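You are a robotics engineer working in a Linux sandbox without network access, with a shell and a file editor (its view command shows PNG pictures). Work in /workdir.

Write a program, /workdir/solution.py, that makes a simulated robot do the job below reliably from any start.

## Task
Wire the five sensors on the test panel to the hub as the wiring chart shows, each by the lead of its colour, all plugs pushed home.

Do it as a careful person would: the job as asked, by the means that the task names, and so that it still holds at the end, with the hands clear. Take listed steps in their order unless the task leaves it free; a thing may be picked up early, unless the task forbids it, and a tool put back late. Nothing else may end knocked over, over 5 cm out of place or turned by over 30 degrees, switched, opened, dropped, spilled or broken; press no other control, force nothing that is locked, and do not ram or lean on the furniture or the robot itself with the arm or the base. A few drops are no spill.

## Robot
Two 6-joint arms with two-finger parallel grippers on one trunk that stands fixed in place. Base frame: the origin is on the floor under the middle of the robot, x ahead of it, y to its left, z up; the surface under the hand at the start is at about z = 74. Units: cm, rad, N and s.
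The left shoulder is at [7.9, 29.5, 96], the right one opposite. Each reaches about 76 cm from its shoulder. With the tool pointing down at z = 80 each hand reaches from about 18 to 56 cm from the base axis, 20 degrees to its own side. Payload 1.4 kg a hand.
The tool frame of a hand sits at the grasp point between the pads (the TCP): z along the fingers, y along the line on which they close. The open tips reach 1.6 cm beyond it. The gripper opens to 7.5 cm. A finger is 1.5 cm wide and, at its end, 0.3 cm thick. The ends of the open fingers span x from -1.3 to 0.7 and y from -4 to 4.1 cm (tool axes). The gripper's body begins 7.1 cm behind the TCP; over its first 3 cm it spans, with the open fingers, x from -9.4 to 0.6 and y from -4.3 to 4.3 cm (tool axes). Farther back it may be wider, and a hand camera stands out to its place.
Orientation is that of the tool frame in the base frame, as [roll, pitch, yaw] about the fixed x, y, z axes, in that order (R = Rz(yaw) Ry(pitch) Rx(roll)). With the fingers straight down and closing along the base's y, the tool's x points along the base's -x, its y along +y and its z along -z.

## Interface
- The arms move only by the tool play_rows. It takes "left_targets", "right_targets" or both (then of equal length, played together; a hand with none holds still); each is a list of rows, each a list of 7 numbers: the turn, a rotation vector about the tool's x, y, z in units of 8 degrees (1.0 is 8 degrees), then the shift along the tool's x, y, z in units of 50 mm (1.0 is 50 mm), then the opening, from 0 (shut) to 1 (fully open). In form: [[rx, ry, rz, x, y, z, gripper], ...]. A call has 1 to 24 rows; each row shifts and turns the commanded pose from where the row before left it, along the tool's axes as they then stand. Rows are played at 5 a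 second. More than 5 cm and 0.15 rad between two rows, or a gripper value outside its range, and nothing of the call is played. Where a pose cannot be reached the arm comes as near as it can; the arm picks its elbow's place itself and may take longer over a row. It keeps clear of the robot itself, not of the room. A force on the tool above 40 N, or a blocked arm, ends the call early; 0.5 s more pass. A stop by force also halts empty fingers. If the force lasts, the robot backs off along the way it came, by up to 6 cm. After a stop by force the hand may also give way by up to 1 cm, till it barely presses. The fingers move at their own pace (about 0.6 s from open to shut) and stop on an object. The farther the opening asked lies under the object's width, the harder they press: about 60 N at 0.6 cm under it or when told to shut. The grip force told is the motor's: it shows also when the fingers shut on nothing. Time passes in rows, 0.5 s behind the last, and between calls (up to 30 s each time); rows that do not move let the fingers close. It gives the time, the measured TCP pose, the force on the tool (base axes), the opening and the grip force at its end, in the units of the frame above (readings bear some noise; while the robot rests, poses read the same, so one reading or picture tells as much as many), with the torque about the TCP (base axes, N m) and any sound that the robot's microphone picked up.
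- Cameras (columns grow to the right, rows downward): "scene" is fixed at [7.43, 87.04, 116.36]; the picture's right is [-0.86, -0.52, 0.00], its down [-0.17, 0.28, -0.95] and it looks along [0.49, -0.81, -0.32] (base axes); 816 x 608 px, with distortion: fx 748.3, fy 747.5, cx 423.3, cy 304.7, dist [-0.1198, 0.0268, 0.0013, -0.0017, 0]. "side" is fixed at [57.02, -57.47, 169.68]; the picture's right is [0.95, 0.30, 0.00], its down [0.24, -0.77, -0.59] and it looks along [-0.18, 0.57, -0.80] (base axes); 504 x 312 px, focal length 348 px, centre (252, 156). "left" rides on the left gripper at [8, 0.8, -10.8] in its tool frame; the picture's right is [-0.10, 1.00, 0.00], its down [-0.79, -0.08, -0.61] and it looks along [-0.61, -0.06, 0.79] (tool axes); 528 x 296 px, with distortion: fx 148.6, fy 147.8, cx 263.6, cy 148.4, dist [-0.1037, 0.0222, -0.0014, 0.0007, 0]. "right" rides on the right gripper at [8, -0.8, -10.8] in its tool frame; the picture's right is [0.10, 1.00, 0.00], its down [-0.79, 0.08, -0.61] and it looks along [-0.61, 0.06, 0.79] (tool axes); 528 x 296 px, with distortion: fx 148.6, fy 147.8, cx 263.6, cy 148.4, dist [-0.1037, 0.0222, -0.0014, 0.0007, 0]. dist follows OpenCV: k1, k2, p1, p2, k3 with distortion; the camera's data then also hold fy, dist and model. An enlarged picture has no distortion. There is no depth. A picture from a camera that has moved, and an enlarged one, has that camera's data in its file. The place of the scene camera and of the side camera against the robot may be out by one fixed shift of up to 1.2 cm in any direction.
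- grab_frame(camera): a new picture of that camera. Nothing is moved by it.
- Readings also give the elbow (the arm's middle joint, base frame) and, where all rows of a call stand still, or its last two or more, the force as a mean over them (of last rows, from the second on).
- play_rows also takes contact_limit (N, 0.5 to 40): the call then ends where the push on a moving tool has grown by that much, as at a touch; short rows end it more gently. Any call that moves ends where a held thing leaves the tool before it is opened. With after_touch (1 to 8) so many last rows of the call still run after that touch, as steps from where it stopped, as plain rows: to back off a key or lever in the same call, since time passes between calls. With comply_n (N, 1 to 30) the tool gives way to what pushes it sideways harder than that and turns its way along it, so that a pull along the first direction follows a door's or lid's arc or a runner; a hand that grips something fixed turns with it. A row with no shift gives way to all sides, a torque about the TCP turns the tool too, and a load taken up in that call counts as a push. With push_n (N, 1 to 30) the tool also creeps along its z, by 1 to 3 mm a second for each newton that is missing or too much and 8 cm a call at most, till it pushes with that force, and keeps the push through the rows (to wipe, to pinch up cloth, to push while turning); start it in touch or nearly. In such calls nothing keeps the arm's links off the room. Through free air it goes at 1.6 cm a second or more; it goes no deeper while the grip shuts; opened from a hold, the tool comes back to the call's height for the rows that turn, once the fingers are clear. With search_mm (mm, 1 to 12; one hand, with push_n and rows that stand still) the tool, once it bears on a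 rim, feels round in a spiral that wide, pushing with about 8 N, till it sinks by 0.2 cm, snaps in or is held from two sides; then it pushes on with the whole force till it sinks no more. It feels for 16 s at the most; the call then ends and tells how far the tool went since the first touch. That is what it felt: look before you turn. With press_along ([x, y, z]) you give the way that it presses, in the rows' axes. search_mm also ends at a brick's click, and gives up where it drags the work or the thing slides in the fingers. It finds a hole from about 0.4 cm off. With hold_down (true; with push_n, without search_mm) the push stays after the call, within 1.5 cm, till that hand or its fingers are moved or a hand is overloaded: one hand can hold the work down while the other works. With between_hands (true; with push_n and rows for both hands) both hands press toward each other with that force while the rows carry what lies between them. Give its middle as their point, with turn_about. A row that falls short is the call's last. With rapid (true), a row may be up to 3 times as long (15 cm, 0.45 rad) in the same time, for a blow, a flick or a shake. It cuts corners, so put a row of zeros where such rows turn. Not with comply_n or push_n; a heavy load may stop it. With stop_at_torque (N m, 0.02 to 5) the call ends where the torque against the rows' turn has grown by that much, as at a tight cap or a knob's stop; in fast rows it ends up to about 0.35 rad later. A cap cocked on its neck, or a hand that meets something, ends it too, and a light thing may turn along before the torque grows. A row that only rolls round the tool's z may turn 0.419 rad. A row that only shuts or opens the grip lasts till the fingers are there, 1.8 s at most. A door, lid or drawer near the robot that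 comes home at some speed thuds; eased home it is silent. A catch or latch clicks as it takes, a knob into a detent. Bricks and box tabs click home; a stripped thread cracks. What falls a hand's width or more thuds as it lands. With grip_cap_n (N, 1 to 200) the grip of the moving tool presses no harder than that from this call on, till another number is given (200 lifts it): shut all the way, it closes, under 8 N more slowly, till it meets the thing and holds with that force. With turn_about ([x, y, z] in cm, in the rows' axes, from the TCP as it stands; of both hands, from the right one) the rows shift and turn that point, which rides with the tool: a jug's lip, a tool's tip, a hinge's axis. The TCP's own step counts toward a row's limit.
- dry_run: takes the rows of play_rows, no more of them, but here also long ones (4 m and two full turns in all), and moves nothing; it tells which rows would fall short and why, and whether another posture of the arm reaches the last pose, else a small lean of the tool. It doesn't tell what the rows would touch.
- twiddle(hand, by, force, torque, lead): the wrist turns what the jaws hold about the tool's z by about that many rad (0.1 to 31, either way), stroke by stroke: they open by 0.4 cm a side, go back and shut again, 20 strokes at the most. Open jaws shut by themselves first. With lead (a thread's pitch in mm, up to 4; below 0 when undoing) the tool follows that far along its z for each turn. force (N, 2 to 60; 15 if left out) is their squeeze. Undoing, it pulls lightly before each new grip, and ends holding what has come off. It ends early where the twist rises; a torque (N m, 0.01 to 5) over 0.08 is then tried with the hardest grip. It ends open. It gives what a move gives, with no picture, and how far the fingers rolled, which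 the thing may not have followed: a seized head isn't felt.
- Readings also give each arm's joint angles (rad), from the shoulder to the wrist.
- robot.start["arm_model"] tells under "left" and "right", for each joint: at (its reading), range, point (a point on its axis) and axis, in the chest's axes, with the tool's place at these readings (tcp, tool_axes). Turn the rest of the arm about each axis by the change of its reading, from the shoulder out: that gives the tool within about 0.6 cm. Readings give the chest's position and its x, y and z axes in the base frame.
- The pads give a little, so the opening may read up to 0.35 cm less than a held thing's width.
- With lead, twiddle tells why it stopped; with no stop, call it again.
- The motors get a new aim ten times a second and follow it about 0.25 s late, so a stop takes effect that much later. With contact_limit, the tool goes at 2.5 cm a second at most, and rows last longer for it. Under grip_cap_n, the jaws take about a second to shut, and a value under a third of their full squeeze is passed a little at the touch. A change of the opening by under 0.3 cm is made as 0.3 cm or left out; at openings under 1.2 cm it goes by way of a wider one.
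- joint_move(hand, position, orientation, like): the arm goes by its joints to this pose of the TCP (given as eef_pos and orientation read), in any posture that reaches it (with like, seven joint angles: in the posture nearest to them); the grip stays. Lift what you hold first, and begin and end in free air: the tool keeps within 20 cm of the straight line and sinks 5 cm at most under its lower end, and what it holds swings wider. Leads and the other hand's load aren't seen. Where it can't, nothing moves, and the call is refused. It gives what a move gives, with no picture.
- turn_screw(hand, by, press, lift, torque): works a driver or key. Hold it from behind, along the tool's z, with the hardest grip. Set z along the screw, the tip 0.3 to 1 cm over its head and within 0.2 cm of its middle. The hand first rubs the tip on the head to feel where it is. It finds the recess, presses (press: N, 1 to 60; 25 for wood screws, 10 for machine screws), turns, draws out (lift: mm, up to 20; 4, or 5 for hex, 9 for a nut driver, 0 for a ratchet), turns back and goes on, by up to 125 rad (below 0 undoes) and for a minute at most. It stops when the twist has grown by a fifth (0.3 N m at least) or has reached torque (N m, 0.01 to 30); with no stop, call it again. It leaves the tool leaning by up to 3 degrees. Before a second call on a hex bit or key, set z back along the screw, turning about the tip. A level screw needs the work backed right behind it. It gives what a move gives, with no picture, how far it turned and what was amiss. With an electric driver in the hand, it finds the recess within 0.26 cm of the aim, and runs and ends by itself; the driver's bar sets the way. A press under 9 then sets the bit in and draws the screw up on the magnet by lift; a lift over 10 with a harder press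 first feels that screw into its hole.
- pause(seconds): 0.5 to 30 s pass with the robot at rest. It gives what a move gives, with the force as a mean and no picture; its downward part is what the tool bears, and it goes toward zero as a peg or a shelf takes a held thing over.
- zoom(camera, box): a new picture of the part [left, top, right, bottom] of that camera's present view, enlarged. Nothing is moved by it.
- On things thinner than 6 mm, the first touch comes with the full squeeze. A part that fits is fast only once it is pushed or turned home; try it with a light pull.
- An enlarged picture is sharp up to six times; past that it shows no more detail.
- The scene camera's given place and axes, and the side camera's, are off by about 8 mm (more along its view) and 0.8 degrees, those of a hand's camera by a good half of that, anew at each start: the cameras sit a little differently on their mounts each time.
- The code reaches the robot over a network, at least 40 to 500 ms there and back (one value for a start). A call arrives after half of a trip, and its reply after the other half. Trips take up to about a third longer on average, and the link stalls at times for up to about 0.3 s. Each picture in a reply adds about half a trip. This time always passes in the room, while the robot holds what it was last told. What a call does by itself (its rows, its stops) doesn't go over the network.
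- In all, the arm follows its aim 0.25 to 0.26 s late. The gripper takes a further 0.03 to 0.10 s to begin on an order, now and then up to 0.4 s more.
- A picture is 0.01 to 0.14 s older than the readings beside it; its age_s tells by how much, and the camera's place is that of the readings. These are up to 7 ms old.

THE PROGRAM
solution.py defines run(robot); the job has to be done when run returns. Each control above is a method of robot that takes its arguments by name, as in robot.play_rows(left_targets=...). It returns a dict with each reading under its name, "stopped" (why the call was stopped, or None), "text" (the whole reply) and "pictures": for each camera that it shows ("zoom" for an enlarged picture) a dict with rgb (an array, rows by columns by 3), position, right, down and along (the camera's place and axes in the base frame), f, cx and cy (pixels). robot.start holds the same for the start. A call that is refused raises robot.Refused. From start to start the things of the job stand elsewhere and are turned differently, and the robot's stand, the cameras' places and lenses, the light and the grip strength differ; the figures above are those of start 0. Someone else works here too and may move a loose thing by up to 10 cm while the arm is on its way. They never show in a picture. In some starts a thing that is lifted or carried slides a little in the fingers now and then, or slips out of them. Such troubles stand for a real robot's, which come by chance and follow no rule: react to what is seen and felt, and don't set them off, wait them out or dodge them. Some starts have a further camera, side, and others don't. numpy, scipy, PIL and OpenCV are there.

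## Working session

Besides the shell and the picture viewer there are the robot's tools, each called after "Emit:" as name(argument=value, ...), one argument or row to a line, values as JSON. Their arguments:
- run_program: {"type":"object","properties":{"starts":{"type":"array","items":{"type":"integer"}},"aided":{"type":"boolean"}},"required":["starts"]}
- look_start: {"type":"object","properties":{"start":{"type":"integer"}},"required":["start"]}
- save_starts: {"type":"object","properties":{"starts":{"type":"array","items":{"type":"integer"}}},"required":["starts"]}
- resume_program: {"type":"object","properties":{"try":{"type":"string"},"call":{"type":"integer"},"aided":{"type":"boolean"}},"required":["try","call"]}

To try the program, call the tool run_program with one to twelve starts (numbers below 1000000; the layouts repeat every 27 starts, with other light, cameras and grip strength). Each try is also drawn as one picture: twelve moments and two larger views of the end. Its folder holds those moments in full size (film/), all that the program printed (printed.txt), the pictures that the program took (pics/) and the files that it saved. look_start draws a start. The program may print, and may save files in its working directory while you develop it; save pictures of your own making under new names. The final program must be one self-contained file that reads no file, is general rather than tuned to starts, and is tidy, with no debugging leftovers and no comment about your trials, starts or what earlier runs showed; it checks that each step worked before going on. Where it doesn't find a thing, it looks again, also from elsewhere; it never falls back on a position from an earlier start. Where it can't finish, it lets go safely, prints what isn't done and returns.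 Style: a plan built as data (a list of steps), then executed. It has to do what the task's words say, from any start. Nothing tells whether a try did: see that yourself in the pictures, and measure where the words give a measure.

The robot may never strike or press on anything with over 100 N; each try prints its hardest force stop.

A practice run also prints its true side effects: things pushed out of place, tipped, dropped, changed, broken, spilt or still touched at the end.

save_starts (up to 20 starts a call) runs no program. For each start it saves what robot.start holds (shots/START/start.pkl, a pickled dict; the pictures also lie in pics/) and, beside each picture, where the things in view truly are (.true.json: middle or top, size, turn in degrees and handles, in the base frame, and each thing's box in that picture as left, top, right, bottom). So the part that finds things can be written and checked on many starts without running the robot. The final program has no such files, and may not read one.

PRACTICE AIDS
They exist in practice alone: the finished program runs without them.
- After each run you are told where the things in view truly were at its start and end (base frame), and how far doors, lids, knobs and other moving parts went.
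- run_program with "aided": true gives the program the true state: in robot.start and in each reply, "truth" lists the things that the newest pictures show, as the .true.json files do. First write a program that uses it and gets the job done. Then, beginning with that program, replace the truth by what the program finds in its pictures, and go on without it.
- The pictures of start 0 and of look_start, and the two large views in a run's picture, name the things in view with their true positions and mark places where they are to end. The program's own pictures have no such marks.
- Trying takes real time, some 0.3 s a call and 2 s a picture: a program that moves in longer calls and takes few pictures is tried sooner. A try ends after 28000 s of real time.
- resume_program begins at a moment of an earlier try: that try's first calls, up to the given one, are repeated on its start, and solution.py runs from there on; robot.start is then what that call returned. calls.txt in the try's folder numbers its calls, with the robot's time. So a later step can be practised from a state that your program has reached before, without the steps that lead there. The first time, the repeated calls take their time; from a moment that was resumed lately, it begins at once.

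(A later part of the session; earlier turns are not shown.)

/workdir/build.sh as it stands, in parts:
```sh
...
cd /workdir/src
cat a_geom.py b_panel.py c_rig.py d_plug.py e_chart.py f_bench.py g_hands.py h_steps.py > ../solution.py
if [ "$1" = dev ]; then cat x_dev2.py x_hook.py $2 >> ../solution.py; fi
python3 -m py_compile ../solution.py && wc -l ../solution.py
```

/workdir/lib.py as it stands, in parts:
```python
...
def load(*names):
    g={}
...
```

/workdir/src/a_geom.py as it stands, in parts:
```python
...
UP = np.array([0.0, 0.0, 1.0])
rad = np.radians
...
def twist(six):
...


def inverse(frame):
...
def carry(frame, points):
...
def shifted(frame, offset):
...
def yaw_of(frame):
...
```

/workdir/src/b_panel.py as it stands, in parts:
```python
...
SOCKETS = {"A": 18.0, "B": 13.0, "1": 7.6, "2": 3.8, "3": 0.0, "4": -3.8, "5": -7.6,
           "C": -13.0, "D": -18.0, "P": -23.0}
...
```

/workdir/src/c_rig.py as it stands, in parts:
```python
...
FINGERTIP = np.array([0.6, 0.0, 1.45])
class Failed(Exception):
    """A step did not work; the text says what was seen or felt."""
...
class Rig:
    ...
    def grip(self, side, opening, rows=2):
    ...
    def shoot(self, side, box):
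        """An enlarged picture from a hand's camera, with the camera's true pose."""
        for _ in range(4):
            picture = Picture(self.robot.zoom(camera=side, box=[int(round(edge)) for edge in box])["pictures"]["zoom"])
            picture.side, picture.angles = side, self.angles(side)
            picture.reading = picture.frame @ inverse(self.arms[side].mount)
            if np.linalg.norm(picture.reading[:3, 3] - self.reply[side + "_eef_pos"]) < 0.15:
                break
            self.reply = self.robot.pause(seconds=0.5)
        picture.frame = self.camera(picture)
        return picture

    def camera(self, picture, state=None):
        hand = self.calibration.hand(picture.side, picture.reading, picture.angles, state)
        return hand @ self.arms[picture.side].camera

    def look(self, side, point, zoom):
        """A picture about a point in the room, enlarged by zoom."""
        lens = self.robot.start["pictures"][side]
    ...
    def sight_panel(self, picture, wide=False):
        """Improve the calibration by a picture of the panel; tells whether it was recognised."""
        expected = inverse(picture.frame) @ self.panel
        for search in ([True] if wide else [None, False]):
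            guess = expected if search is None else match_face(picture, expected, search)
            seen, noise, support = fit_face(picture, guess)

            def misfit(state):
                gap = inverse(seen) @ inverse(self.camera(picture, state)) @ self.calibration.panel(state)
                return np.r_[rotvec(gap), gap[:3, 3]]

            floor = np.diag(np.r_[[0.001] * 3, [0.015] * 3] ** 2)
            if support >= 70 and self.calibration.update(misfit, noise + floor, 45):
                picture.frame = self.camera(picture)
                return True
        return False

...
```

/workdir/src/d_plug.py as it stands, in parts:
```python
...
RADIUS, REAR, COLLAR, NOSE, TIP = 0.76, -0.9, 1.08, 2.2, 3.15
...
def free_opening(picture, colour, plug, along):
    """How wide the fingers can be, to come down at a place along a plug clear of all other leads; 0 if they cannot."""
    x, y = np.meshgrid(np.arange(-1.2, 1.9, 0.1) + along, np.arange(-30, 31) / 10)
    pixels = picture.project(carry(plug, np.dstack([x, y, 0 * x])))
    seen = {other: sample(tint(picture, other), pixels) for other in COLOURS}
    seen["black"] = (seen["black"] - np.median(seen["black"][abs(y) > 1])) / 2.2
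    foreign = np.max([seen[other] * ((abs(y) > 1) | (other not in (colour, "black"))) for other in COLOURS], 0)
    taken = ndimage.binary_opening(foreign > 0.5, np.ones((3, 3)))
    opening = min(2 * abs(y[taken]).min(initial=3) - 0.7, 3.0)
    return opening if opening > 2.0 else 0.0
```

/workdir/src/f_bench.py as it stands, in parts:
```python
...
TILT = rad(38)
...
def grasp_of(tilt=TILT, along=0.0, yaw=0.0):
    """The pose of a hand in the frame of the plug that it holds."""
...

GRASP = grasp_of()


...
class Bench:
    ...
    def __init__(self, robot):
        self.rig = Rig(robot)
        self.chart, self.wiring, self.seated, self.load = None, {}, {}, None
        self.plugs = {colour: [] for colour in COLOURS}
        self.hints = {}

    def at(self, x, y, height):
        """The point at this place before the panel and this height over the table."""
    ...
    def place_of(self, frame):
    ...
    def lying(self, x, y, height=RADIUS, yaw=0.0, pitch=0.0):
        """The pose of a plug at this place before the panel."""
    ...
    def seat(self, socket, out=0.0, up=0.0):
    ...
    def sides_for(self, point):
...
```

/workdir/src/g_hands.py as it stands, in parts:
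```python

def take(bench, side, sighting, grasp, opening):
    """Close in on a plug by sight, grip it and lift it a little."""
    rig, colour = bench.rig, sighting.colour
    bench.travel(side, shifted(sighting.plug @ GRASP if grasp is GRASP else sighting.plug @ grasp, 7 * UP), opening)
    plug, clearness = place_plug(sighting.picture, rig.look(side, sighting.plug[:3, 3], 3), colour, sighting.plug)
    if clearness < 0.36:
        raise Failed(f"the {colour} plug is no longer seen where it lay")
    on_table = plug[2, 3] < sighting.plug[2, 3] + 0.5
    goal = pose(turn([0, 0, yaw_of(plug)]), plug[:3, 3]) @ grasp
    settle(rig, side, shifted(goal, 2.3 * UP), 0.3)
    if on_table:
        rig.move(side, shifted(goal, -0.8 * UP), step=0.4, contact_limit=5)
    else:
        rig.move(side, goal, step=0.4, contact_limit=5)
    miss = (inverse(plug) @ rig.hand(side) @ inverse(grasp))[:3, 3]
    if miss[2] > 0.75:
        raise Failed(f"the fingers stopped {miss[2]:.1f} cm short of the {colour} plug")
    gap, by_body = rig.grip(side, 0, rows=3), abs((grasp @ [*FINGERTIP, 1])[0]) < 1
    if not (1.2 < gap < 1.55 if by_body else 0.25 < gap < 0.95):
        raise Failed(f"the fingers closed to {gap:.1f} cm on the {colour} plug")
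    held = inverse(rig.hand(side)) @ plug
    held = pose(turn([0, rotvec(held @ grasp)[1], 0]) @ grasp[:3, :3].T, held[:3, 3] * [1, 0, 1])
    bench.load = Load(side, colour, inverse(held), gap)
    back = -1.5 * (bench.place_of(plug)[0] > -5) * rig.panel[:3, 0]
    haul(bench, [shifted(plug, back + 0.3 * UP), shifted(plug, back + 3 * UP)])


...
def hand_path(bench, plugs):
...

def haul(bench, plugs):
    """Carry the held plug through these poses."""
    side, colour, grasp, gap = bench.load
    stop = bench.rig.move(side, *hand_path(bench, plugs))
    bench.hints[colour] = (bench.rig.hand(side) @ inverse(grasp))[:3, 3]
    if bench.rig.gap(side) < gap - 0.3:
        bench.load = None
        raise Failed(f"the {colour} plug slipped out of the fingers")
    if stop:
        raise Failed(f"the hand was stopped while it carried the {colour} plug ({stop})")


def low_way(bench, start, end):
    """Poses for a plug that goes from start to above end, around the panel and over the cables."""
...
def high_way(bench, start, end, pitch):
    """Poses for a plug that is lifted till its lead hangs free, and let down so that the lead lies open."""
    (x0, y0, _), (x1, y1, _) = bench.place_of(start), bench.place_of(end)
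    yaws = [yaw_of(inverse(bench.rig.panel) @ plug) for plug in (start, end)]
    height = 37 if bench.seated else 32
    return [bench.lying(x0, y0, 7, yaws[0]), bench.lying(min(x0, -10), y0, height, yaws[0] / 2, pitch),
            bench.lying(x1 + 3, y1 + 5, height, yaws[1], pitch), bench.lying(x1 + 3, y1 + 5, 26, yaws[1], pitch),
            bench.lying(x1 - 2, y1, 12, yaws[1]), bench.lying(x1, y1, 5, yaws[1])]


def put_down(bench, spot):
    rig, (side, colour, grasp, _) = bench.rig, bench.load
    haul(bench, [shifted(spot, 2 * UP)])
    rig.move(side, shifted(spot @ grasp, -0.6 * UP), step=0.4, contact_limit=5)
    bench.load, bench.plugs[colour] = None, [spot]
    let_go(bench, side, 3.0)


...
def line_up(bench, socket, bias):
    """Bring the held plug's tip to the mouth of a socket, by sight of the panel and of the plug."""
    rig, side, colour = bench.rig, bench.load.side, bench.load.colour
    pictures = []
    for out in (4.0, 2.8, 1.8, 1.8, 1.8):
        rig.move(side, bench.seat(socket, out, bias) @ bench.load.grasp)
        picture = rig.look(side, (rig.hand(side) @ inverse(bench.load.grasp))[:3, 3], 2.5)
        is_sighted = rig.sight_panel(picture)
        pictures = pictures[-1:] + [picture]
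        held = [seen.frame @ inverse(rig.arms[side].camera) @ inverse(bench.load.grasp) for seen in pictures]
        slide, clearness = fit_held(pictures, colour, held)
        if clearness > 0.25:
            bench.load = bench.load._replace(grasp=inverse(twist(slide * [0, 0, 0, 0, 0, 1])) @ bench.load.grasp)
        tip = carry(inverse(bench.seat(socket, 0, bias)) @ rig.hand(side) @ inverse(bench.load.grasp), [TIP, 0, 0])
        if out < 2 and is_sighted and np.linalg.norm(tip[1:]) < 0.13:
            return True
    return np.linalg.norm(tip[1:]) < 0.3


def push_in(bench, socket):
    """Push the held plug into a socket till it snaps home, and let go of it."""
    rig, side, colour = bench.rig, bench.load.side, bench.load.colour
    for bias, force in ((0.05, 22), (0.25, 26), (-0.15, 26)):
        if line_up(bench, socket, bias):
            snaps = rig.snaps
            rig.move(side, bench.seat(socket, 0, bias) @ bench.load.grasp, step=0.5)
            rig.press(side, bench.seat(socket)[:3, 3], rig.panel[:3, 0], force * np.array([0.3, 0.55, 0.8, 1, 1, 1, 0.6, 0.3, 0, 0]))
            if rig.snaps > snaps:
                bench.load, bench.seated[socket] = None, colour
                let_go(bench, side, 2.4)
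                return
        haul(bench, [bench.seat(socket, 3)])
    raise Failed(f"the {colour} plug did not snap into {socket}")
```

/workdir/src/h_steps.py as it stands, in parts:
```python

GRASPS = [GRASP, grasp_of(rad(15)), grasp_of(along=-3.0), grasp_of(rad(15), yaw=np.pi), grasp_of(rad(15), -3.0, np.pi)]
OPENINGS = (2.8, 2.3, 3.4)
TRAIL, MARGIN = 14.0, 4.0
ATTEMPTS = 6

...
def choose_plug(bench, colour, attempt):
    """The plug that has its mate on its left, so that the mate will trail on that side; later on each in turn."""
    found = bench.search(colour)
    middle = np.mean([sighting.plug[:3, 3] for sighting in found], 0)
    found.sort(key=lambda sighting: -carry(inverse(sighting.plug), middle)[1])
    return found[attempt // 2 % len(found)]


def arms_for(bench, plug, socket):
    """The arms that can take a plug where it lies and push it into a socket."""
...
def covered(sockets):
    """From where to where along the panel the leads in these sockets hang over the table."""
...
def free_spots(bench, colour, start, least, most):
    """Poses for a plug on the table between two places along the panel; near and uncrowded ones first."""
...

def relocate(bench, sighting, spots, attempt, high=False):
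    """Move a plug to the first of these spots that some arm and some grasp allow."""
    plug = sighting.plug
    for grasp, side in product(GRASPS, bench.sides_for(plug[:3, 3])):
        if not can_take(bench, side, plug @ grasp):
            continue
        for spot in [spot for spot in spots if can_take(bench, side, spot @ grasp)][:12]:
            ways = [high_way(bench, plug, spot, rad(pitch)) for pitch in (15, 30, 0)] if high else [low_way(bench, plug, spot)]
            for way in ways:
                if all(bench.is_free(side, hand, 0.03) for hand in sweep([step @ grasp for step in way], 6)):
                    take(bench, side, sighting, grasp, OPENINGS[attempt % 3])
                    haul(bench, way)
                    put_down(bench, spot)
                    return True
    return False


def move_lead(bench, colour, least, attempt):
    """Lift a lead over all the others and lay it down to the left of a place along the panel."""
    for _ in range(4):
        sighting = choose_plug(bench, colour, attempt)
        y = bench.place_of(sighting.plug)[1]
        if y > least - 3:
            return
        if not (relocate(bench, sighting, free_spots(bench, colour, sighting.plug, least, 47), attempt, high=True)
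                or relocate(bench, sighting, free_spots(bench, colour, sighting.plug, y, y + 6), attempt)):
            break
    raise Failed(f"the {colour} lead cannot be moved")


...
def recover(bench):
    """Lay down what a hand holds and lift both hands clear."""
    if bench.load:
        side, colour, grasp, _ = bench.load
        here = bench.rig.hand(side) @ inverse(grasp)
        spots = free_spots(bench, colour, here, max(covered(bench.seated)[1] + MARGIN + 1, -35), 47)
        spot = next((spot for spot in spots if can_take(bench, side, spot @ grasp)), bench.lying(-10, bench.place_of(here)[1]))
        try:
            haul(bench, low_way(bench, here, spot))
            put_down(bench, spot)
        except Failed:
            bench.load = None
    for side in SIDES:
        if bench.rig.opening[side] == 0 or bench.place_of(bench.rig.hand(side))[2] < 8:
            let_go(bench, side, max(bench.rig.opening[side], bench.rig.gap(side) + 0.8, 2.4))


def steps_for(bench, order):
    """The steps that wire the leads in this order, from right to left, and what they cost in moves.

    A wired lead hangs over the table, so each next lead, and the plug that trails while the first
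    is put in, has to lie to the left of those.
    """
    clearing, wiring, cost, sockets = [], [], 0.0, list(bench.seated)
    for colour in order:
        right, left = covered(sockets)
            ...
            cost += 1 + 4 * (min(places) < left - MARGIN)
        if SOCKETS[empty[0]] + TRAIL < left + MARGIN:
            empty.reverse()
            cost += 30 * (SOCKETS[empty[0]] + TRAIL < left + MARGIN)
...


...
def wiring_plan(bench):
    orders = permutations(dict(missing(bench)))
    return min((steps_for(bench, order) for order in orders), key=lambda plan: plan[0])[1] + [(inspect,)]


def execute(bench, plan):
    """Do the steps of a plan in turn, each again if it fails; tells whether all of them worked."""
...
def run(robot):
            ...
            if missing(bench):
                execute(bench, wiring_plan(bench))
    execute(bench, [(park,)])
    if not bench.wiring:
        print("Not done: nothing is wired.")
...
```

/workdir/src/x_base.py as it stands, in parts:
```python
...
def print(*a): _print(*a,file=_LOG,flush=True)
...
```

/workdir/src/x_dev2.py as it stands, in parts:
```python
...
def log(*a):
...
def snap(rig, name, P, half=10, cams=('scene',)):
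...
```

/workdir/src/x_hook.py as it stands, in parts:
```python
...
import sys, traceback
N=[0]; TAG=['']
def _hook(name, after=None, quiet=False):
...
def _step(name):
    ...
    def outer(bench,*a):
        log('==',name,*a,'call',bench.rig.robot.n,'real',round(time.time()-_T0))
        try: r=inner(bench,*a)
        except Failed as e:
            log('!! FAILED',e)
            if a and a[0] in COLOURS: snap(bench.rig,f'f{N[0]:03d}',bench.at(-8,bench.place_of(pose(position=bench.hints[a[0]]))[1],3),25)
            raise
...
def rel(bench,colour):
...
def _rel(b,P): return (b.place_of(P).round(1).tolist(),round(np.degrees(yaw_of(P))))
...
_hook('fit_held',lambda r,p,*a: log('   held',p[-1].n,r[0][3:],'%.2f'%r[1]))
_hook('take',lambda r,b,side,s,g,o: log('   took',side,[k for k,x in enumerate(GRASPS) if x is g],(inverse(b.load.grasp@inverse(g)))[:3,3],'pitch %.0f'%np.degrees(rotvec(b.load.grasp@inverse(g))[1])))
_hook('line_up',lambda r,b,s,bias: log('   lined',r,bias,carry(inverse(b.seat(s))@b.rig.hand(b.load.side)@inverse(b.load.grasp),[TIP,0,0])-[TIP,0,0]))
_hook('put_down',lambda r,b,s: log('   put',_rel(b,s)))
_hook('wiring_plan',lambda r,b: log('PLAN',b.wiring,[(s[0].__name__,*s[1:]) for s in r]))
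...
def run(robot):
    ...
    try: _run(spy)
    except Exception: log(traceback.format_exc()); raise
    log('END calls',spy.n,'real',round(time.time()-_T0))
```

View /workdir/tmp/a.png

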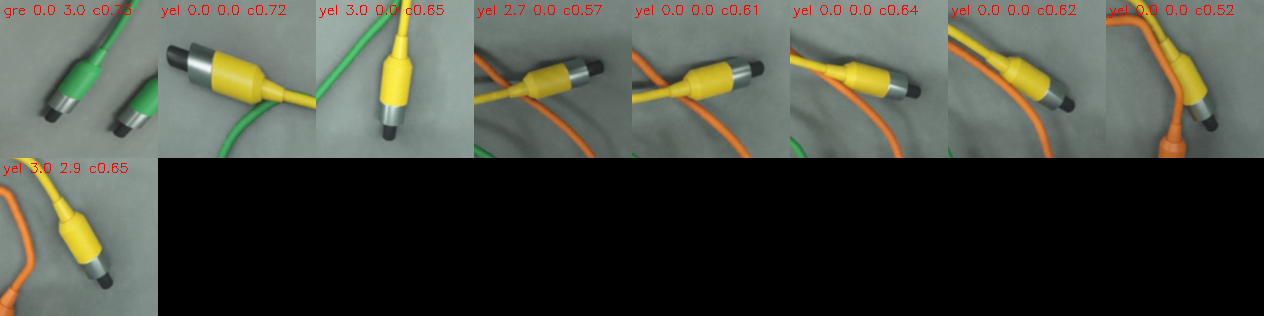

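```bash
cd /workdir; python3 - <<'E'
def edit(f,*pairs):
    s=open('src/'+f).read()
    for a,b in zip(pairs[::2],pairs[1::2]):
        assert s.count(a)==1,(f,a,s.count(a))
        s=s.replace(a,b)
    open('src/'+f,'w').write(s)
open('ed.py','w').write('''def edit(f,*pairs):
    s=open('/workdir/src/'+f).read()
    for a,b in zip(pairs[::2],pairs[1::2]):
        assert s.count(a)==1,(f,a,s.count(a))
        s=s.replace(a,b)
    open('/workdir/src/'+f,'w').write(s)
''')
edit('d_plug.py','''((abs(y) > 1) | (other not in (colour, "black")))''','''((abs(y) > 1) | ((x < COLLAR) & (other not in (colour, "black"))))''')
edit('c_rig.py','support >= 70 and','support >= (50 if search is None else 70) and')
edit('f_bench.py','''        self.hints = {}
''','''        self.hints, self.laid = {}, {}
''','''GRASP = grasp_of()
''','''def along_of(grasp):
    return carry(grasp, FINGERTIP)[0]


GRASP = grasp_of()
''')
edit('g_hands.py','''def take(bench, side, sighting, grasp, opening):''','''def opening_for(sighting, grasp):
    return free_opening(sighting.picture, sighting.colour, sighting.plug, along_of(grasp))


def take(bench, side, sighting, grasp):''',
'''shifted(sighting.plug @ GRASP if grasp is GRASP else sighting.plug @ grasp, 7 * UP), opening)''','''shifted(sighting.plug @ grasp, 7 * UP), max(opening_for(sighting, grasp), 2.2))''',
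'''    gap, by_body = rig.grip(side, 0, rows=3), abs((grasp @ [*FINGERTIP, 1])[0]) < 1
    if not (1.2 < gap < 1.55 if by_body else 0.25 < gap < 0.95):''','''    gap = rig.grip(side, 0, rows=3)
    if not (1.2 < gap < 1.55 if along_of(grasp) > REAR else 0.25 < gap < 0.95):''',
'''def haul(bench, plugs):''','''def haul(bench, plugs, rest=1):''',
'''*hand_path(bench, plugs))''','''*hand_path(bench, plugs), rest=rest)''',
'''    height = 37 if bench.seated else 32
''','''    height = 41 if bench.seated else 37
''',
'''bench.lying(x1 + 3, y1 + 5, height, yaws[1], pitch), bench.lying(x1 + 3, y1 + 5, 26, yaws[1], pitch),''','''bench.lying(x1 + 3, y1 + 3, height, yaws[1], pitch), bench.lying(x1 + 3, y1 + 3, 28, yaws[1], pitch),''',
'''bench.load, bench.plugs[colour] = None, [spot]''','''bench.load, bench.plugs[colour], bench.laid[colour] = None, [spot], spot''',
'''        if clearness > 0.25:
            bench.load = bench.load._replace(grasp=inverse(twist(slide * [0, 0, 0, 0, 0, 1])) @ bench.load.grasp)
''','''        if clearness > 0.5 and abs(slide[5] - 0.15) > 0.27:
            raise Failed(f"the {colour} plug has shifted in the fingers")
''',
'''((0.05, 22), (0.25, 26), (-0.15, 26))''','''((0.0, 26), (0.22, 30), (-0.2, 30))''',
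'''[0.3, 0.55, 0.8, 1, 1, 1, 0.6, 0.3, 0, 0]''','''[0.25, 0.5, 0.75, 1, 1, 1, 1, 0.65, 0.3, 0, 0]''')
edit('h_steps.py','''GRASPS = [GRASP, grasp_of(rad(15)), grasp_of(along=-3.0), grasp_of(rad(15), yaw=np.pi), grasp_of(rad(15), -3.0, np.pi)]
OPENINGS = (2.8, 2.3, 3.4)
''','''GRASPS = [grasp_of(tilt, along, yaw) for tilt, yaw in ((TILT, 0), (rad(15), 0), (rad(15), np.pi)) for along in (0, 1.6, -3)]
''','ATTEMPTS = 6','ATTEMPTS = 5','TRAIL, MARGIN = 14.0, 4.0','TRAIL, MARGIN = 14.0, 4.0\nLEFT_END = 45.0',
'''    found.sort(key=lambda sighting: -carry(inverse(sighting.plug), middle)[1])
''','''    found.sort(key=lambda sighting: -carry(inverse(sighting.plug), middle)[1])
    if colour in bench.laid:
        found.sort(key=lambda sighting: np.linalg.norm((sighting.plug - bench.laid[colour])[:2, 3]) > 3)
''',
'''def relocate(bench, sighting, spots, attempt, high=False):
    """Move a plug to the first of these spots that some arm and some grasp allow."""
    plug = sighting.plug
    for grasp, side in product(GRASPS, bench.sides_for(plug[:3, 3])):''','''def relocate(bench, sighting, spots, high=False, only_clear=False):
    """Move a plug to the first of these spots that some arm and some grasp allow; grasps clear of other leads first."""
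    plug, clear = sighting.plug, [grasp for grasp in GRASPS if opening_for(sighting, grasp)]
    for grasp, side in product(clear if only_clear else clear + GRASPS, bench.sides_for(plug[:3, 3])):''',
'''                    take(bench, side, sighting, grasp, OPENINGS[attempt % 3])
                    haul(bench, way)
''','''                    take(bench, side, sighting, grasp)
                    haul(bench, way[:3], rest=8 if high else 0)
                    haul(bench, way[3:])
''',
'''least, 47), attempt, high=True)''','''least, LEFT_END), high=True)''','''y, y + 6), attempt)):''','''y, y + 6))):''',
'''    for _ in range(4):
        sighting = choose_plug(bench, colour, attempt)
        sides = arms_for(bench, sighting.plug, socket)
        if sides:
            take(bench, sides[0], sighting, GRASP, OPENINGS[attempt % 3])
            haul(bench, low_way(bench, sighting.plug, bench.seat(socket, 4)))
            push_in(bench, socket)
            bench.plugs[colour], bench.hints[colour] = [], bench.at(-10, SOCKETS[socket] + TRAIL, 0)
            return
        spots = free_spots(bench, colour, sighting.plug, max(covered(bench.seated)[1] + MARGIN + 1, -35), 47)[:150]
        nearer = sorted(spots, key=lambda spot: abs(bench.place_of(spot)[1] - SOCKETS[socket]) + 20 * abs(yaw_of(spot)))
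        if not (relocate(bench, sighting, [spot for spot in spots if arms_for(bench, spot, socket)], attempt)
                or relocate(bench, sighting, nearer, attempt)):
            break
    raise Failed(f"no arm can bring the {colour} plug to {socket}")
''','''    for moves_left in (3, 2, 1, 0):
        sighting = choose_plug(bench, colour, attempt)
        sides = arms_for(bench, sighting.plug, socket)
        if not moves_left or (sides and (opening_for(sighting, GRASP) or moves_left < 3)):
            break
        spots = open_spots(bench, colour, sighting.plug)[:150]
        handy = [spot for spot in spots if arms_for(bench, spot, socket)]
        spots.sort(key=lambda spot: abs(bench.place_of(spot)[1] - SOCKETS[socket]) + 20 * abs(yaw_of(spot)))
        if not (relocate(bench, sighting, handy, only_clear=bool(sides)) or (not sides and relocate(bench, sighting, spots))):
            break
    if not sides:
        raise Failed(f"no arm can bring the {colour} plug to {socket}")
    take(bench, sides[0], sighting, GRASP)
    haul(bench, low_way(bench, sighting.plug, bench.seat(socket, 4)))
    push_in(bench, socket)
    bench.plugs[colour], bench.hints[colour] = [], bench.at(-10, SOCKETS[socket] + TRAIL, 0)
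''',
'''def relocate(''','''def open_spots(bench, colour, start):
    return free_spots(bench, colour, start, max(covered(bench.seated)[1] + MARGIN + 1, -35), LEFT_END)


def relocate(''',
'''free_spots(bench, colour, here, max(covered(bench.seated)[1] + MARGIN + 1, -35), 47)''','''open_spots(bench, colour, here)''',
'''        if SOCKETS[empty[0]] + TRAIL < left + MARGIN:
''','''        if SOCKETS[empty[0]] + TRAIL < left + MARGIN + 2:
''',
'''key=lambda plan: plan[0])[1] + [(inspect,)]''','''key=lambda plan: plan[0])[1]''',
'''                execute(bench, wiring_plan(bench))
''','''                execute(bench, wiring_plan(bench))
                execute(bench, [(inspect,)])
''')
edit('x_hook.py',"lambda r,b,side,s,g,o: log('   took',side,[k for k,x in enumerate(GRASPS) if x is g],","lambda r,b,side,s,g: log('   took',side,[k for k,x in enumerate(GRASPS) if x is g],'open %.1f'%opening_for(s,g),",
"""        try: r=inner(bench,*a)
        except Failed as e:
            log('!! FAILED',e)
""","""        if FAILS[0]>=MAXFAIL or time.time()-_T0>MAXREAL: raise Abort()
        try: r=inner(bench,*a)
        except Failed as e:
            log('!! FAILED',e); FAILS[0]+=1
""","N=[0]; TAG=['']","N=[0]; TAG=['']; FAILS=[0]; MAXFAIL=4; MAXREAL=2200\nclass Abort(Exception): pass",
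"    except Exception: log(","    except Abort: print('aborted')\n    except Exception: log(",
"_hook('put_down'","""def _hang(r,b,plugs):
    if b.place_of(plugs[-1])[2]>25 and b.rig.robot.truth:
        snap(b.rig,f'h{N[0]:03d}',plugs[-1][:3,3]-[0,0,18],32); log('   hang',_rel(b,plugs[-1]),rel(b,b.load.colour))
_hook('haul',_hang)
_hook('put_down'""")
E
python3 t_free.py 'runs/015_start*/p*sightings.pkl'; ./build.sh dev
```

```text
93 9
1432 ../solution.py
```

Emit:
run_program(
  starts=[0,3,5,7,16,22],
  aided=true,
)

```text
start 0: the program ran to its end; ended at 461 s after 335 calls; force stops 0; side effects: none; picture: runs/016_start0/film.png
truly, at the start (base frame, cm): yellow lead middle [30.1, 8.0, 74.3]; yellow plug middle [40.3, 4.8, 74.7], turned -122.0 degrees; yellow plug middle [37.2, 0.1, 74.7], turned -123.0 degrees; orange lead middle [36.6, -28.4, 74.3]; orange plug middle [47.0, -26.0, 74.7], turned -92.0 degrees; orange plug middle [46.8, -31.6, 74.7], turned -92.0 degrees; green lead middle [55.1, 32.4, 74.3]; green plug middle [62.8, 39.2, 74.7], turned -57.0 degrees; green plug middle [65.8, 34.5, 74.7], turned -57.0 degrees; purple lead middle [29.8, 20.1, 74.6]; purple plug middle [39.2, 21.0, 74.9], turned 103.0 degrees; purple plug middle [38.9, 15.3, 74.7], turned 56.0 degrees; black lead middle [30.8, -5.2, 74.3]; black plug middle [41.4, -6.6, 74.7], turned -113.0 degrees; black plug middle [39.2, -11.8, 74.7], turned -113.0 degrees
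truly, at the end (base frame, cm): yellow lead middle [26.9, 43.2, 74.3]; yellow plug middle [34.2, 51.1, 74.7], turned -62.0 degrees; yellow plug middle [38.6, 43.1, 74.8], turned -76.0 degrees; orange lead middle [37.4, 1.7, 76.1]; orange plug middle [47.6, -0.1, 78.0], turned -91.0 degrees; orange plug middle [41.9, 10.4, 75.1], turned -43.0 degrees; green lead middle [55.1, 32.4, 74.3]; green plug middle [62.8, 39.2, 74.7], turned -57.0 degrees; green plug middle [65.8, 34.5, 74.7], turned -57.0 degrees; purple lead middle [41.8, -2.2, 76.9]; purple plug middle [47.6, -10.5, 78.0], turned 91.0 degrees; purple plug middle [47.6, 7.5, 77.9], turned 92.0 degrees; black lead middle [38.7, -6.0, 76.2]; black plug middle [47.6, 3.7, 78.0], turned -90.0 degrees; black plug middle [47.6, -15.5, 78.0], turned -90.0 degrees; wiring chart middle [73.6, 2.2, 87.3], turned -102.0 degrees
plug_in orange B - the orange plug has shifted in the fingers
plug_in orange B - the orange plug has shifted in the fingers
plug_in orange B - the orange plug has shifted in the fingers
plug_in orange B - the orange plug has shifted in the fingers
aborted

start 3: the program ran to its end; ended at 502 s after 367 calls; force stops 0; side effects: none; picture: runs/016_start3/film.png
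truly, at the start (base frame, cm): yellow lead middle [33.6, 5.3, 74.3]; yellow plug middle [43.4, 9.4, 74.7], turned -83.0 degrees; yellow plug middle [44.1, 3.8, 74.7], turned -82.0 degrees; orange lead middle [48.7, -31.0, 74.3]; orange plug middle [55.4, -22.7, 74.7], turned -54.0 degrees; orange plug middle [58.7, -27.2, 74.7], turned -54.0 degrees; green lead middle [41.6, 37.5, 74.3]; green plug middle [51.7, 41.0, 74.7], turned -86.0 degrees; green plug middle [52.1, 35.4, 74.7], turned -86.0 degrees; purple lead middle [40.9, 16.7, 74.3]; purple plug middle [51.6, 16.7, 74.7], turned -105.0 degrees; purple plug middle [50.2, 11.3, 74.7], turned -105.0 degrees; black lead middle [40.5, -15.1, 74.3]; black plug middle [49.1, -8.8, 74.7], turned -69.0 degrees; black plug middle [51.2, -14.0, 74.7], turned -69.0 degrees
truly, at the end (base frame, cm): yellow lead middle [44.2, 18.0, 76.7]; yellow plug middle [52.6, 11.3, 78.0], turned -90.0 degrees; yellow plug middle [52.6, 25.5, 78.0], turned -90.0 degrees; orange lead middle [43.9, 10.0, 76.6]; orange plug middle [52.6, 20.5, 78.0], turned -90.0 degrees; orange plug middle [52.6, -0.1, 78.0], turned -91.0 degrees; green lead middle [44.8, 4.9, 77.5]; green plug middle [52.6, -5.5, 78.0], turned -90.0 degrees; green plug middle [52.6, 15.1, 78.0], turned -90.0 degrees; purple lead middle [44.4, -1.6, 76.7]; purple plug middle [52.6, -10.5, 78.0], turned -90.0 degrees; purple plug middle [52.6, 7.5, 78.0], turned -90.0 degrees; black lead middle [43.7, -5.9, 76.4]; black plug middle [52.6, 3.7, 78.0], turned -90.0 degrees; black plug middle [52.6, -15.5, 78.0], turned -91.0 degrees
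move_lead orange 6.0 - the left hand did not get where it was sent (None)

start 5: the program ran to its end; ended at 570 s after 412 calls; force stops 0; side effects: none; picture: runs/016_start5/film.png
truly, at the start (base frame, cm): yellow lead middle [34.5, -7.4, 74.5]; yellow plug middle [43.3, -2.4, 74.7], turned -75.0 degrees; yellow plug middle [44.8, -4.9, 74.8], turned -65.0 degrees; orange lead middle [42.3, -27.6, 74.3]; orange plug middle [52.8, -29.7, 74.7], turned -116.0 degrees; orange plug middle [50.3, -34.7, 74.7], turned -116.0 degrees; green lead middle [35.3, 24.6, 74.3]; green plug middle [45.9, 23.4, 74.7], turned -111.0 degrees; green plug middle [43.8, 18.2, 74.7], turned -111.0 degrees; purple lead middle [41.5, 2.0, 74.3]; purple plug middle [51.3, 5.2, 74.7], turned -80.0 degrees; purple plug middle [52.3, -0.3, 74.7], turned -80.0 degrees; black lead middle [35.8, -9.3, 74.5]; black plug middle [46.1, -11.9, 74.7], turned -120.0 degrees; black plug middle [43.4, -16.8, 74.7], turned -118.0 degrees
truly, at the end (base frame, cm): yellow lead middle [44.2, 8.0, 76.7]; yellow plug middle [52.6, 1.3, 78.0], turned -90.0 degrees; yellow plug middle [52.6, 15.5, 78.0], turned -90.0 degrees; orange lead middle [44.0, 0.0, 76.5]; orange plug middle [52.6, 10.5, 78.0], turned -89.0 degrees; orange plug middle [52.6, -10.1, 78.0], turned -91.0 degrees; green lead middle [44.8, -5.1, 77.4]; green plug middle [52.6, -15.5, 78.0], turned -90.0 degrees; green plug middle [52.6, 5.1, 78.0], turned -90.0 degrees; purple lead middle [44.5, -11.5, 76.7]; purple plug middle [52.6, -20.5, 78.0], turned -91.0 degrees; purple plug middle [52.6, -2.5, 78.0], turned -90.0 degrees; black lead middle [43.7, -16.0, 76.5]; black plug middle [52.6, -6.3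, 78.0], turned -90.0 degrees; black plug middle [52.6, -25.5, 78.0], turned -91.0 degrees
plug_in orange 5 - the fingers stopped 1.1 cm short of the orange plug

start 7: the program ran to its end; ended at 579 s after 412 calls; force stops 0; side effects: none; picture: runs/016_start7/film.png
truly, at the start (base frame, cm): yellow lead middle [40.8, -11.9, 74.3]; yellow plug middle [51.2, -9.5, 74.7], turned -92.0 degrees; yellow plug middle [50.9, -15.1, 74.7], turned -92.0 degrees; orange lead middle [42.8, -36.8, 74.3]; orange plug middle [53.4, -36.6, 74.7], turned -104.0 degrees; orange plug middle [52.1, -42.0, 74.7], turned -104.0 degrees; green lead middle [36.5, 21.1, 74.3]; green plug middle [47.1, 19.7, 74.7], turned -112.0 degrees; green plug middle [45.0, 14.6, 74.7], turned -112.0 degrees; purple lead middle [39.8, 5.5, 74.3]; purple plug middle [50.2, 7.9, 74.7], turned -92.0 degrees; purple plug middle [50.0, 2.3, 74.7], turned -92.0 degrees; black lead middle [41.7, -28.0, 74.3]; black plug middle [51.6, -24.0, 74.7], turned -83.0 degrees; black plug middle [52.3, -29.5, 74.7], turned -83.0 degrees
truly, at the end (base frame, cm): yellow lead middle [37.1, 29.4, 74.3]; yellow plug middle [46.8, 30.9, 74.7], turned -99.0 degrees; yellow plug middle [47.9, 26.9, 74.7], turned -91.0 degrees; orange lead middle [40.6, -10.1, 75.5]; orange plug middle [44.2, 3.5, 74.7], turned -29.0 degrees; orange plug middle [52.6, -15.1, 78.0], turned -90.0 degrees; green lead middle [36.5, 21.1, 74.3]; green plug middle [47.1, 19.7, 74.7], turned -112.0 degrees; green plug middle [45.0, 14.6, 74.7], turned -112.0 degrees; purple lead middle [44.4, -16.6, 76.8]; purple plug middle [52.4, -25.5, 78.0], turned -89.0 degrees; purple plug middle [52.6, -7.5, 78.0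], turned -89.0 degrees; black lead middle [43.6, -21.0, 76.6]; black plug middle [52.6, -11.3, 78.0], turned -89.0 degrees; black plug middle [52.5, -30.5, 78.0], turned -90.0 degrees; wiring chart middle [82.2, -3.5, 87.3], turned -103.0 degrees
move_lead yellow 36.0 - the yellow lead cannot be moved
move_lead yellow 36.0 - the yellow lead cannot be moved
plug_in orange B - the left hand did not get where it was sent (None)
plug_in orange B - the left hand did not get where it was sent (None)
aborted

start 16: the program ran to its end; ended at 595 s after 394 calls; force stops 0; side effects: none; picture: runs/016_start16/film.png
truly, at the start (base frame, cm): yellow lead middle [36.3, -14.0, 74.3]; yellow plug middle [46.8, -11.9, 74.7], turned -93.0 degrees; yellow plug middle [46.4, -17.5, 74.7], turned -93.0 degrees; orange lead middle [52.0, -46.9, 74.3]; orange plug middle [62.5, -45.2, 74.7], turned -96.0 degrees; orange plug middle [61.9, -50.8, 74.7], turned -96.0 degrees; green lead middle [36.9, 16.2, 74.3]; green plug middle [47.5, 17.5, 74.7], turned -98.0 degrees; green plug middle [46.7, 12.0, 74.7], turned -98.0 degrees; purple lead middle [40.3, 7.2, 74.3]; purple plug middle [50.6, 4.5, 74.7], turned -120.0 degrees; purple plug middle [47.9, -0.3, 74.7], turned -120.0 degrees; black lead middle [33.2, -27.8, 74.3]; black plug middle [43.1, -24.0, 74.7], turned -84.0 degrees; black plug middle [43.7, -29.6, 74.7], turned -84.0 degrees
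truly, at the end (base frame, cm): yellow lead middle [48.1, -4.9, 77.2]; yellow plug middle [52.6, 5.5, 77.9], turned 91.0 degrees; yellow plug middle [52.6, -8.7, 77.9], turned 87.0 degrees; orange lead middle [44.0, -10.0, 76.3]; orange plug middle [52.6, 0.5, 78.0], turned -90.0 degrees; orange plug middle [52.6, -20.1, 78.0], turned -91.0 degrees; green lead middle [45.0, -15.2, 77.3]; green plug middle [52.6, -25.5, 78.0], turned -91.0 degrees; green plug middle [52.6, -4.9, 78.0], turned -90.0 degrees; purple lead middle [44.4, -21.5, 76.8]; purple plug middle [52.6, -30.5, 78.0], turned -90.0 degrees; purple plug middle [52.6, -12.5, 78.0], turned -90.0 degrees; black lead middle [43.7, -25.9, 76.3]; black plug middle [52.6, -16.3, 78.0], turned -90.0 degrees; black plug middle [52.6, -35.5, 78.0], turned -91.0 degrees

start 22: the program ran to its end; ended at 343 s after 239 calls; force stops 0; side effects: none; picture: runs/016_start22/film.png
truly, at the start (base frame, cm): yellow lead middle [34.9, -9.9, 74.3]; yellow plug middle [45.3, -12.0, 74.7], turned -116.0 degrees; yellow plug middle [42.9, -17.0, 74.7], turned -116.0 degrees; orange lead middle [31.4, -37.8, 74.3]; orange plug middle [41.3, -33.8, 74.7], turned -83.0 degrees; orange plug middle [42.0, -39.3, 74.7], turned -83.0 degrees; green lead middle [54.4, 17.5, 74.3]; green plug middle [64.3, 21.3, 74.7], turned -84.0 degrees; green plug middle [64.9, 15.7, 74.7], turned -84.0 degrees; purple lead middle [35.3, -0.8, 74.3]; purple plug middle [44.5, 4.7, 74.7], turned -74.0 degrees; purple plug middle [46.0, -0.6, 74.7], turned -74.0 degrees; black lead middle [33.6, -22.9, 74.3]; black plug middle [44.1, -21.3, 74.7], turned -97.0 degrees; black plug middle [43.5, -26.9, 74.7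], turned -97.0 degrees
truly, at the end (base frame, cm): yellow lead middle [29.9, 14.7, 74.3]; yellow plug middle [33.2, 24.1, 74.7], turned -36.0 degrees; yellow plug middle [35.8, 23.4, 74.7], turned -20.0 degrees; orange lead middle [29.9, 13.4, 74.8]; orange plug middle [32.4, 20.8, 74.7], turned -44.0 degrees; orange plug middle [34.8, 24.3, 75.7], turned -19.0 degrees; green lead middle [36.0, -5.2, 75.9]; green plug middle [43.0, 2.0, 74.9], turned -60.0 degrees; green plug middle [47.6, -4.9, 78.0], turned -90.0 degrees; purple lead middle [35.3, -0.8, 74.3]; purple plug middle [44.5, 4.8, 74.7], turned -74.0 degrees; purple plug middle [46.0, -0.6, 74.7], turned -74.0 degrees; black lead middle [38.5, -26.0, 76.8]; black plug middle [47.6, -16.3, 78.1], turned -90.0 degrees; black plug middle [47.6, -35.5, 78.0], turned -90.0 degrees; wiring chart middle [74.3, -17.8, 87.3], turned -108.0 degrees
plug_in green C - the green plug has shifted in the fingers
plug_in green C - the fingers closed to 0.2 cm on the green plug
plug_in green C - the fingers closed to 0.2 cm on the green plug
plug_in green C - the fingers closed to 0.2 cm on the green plug
aborted
```

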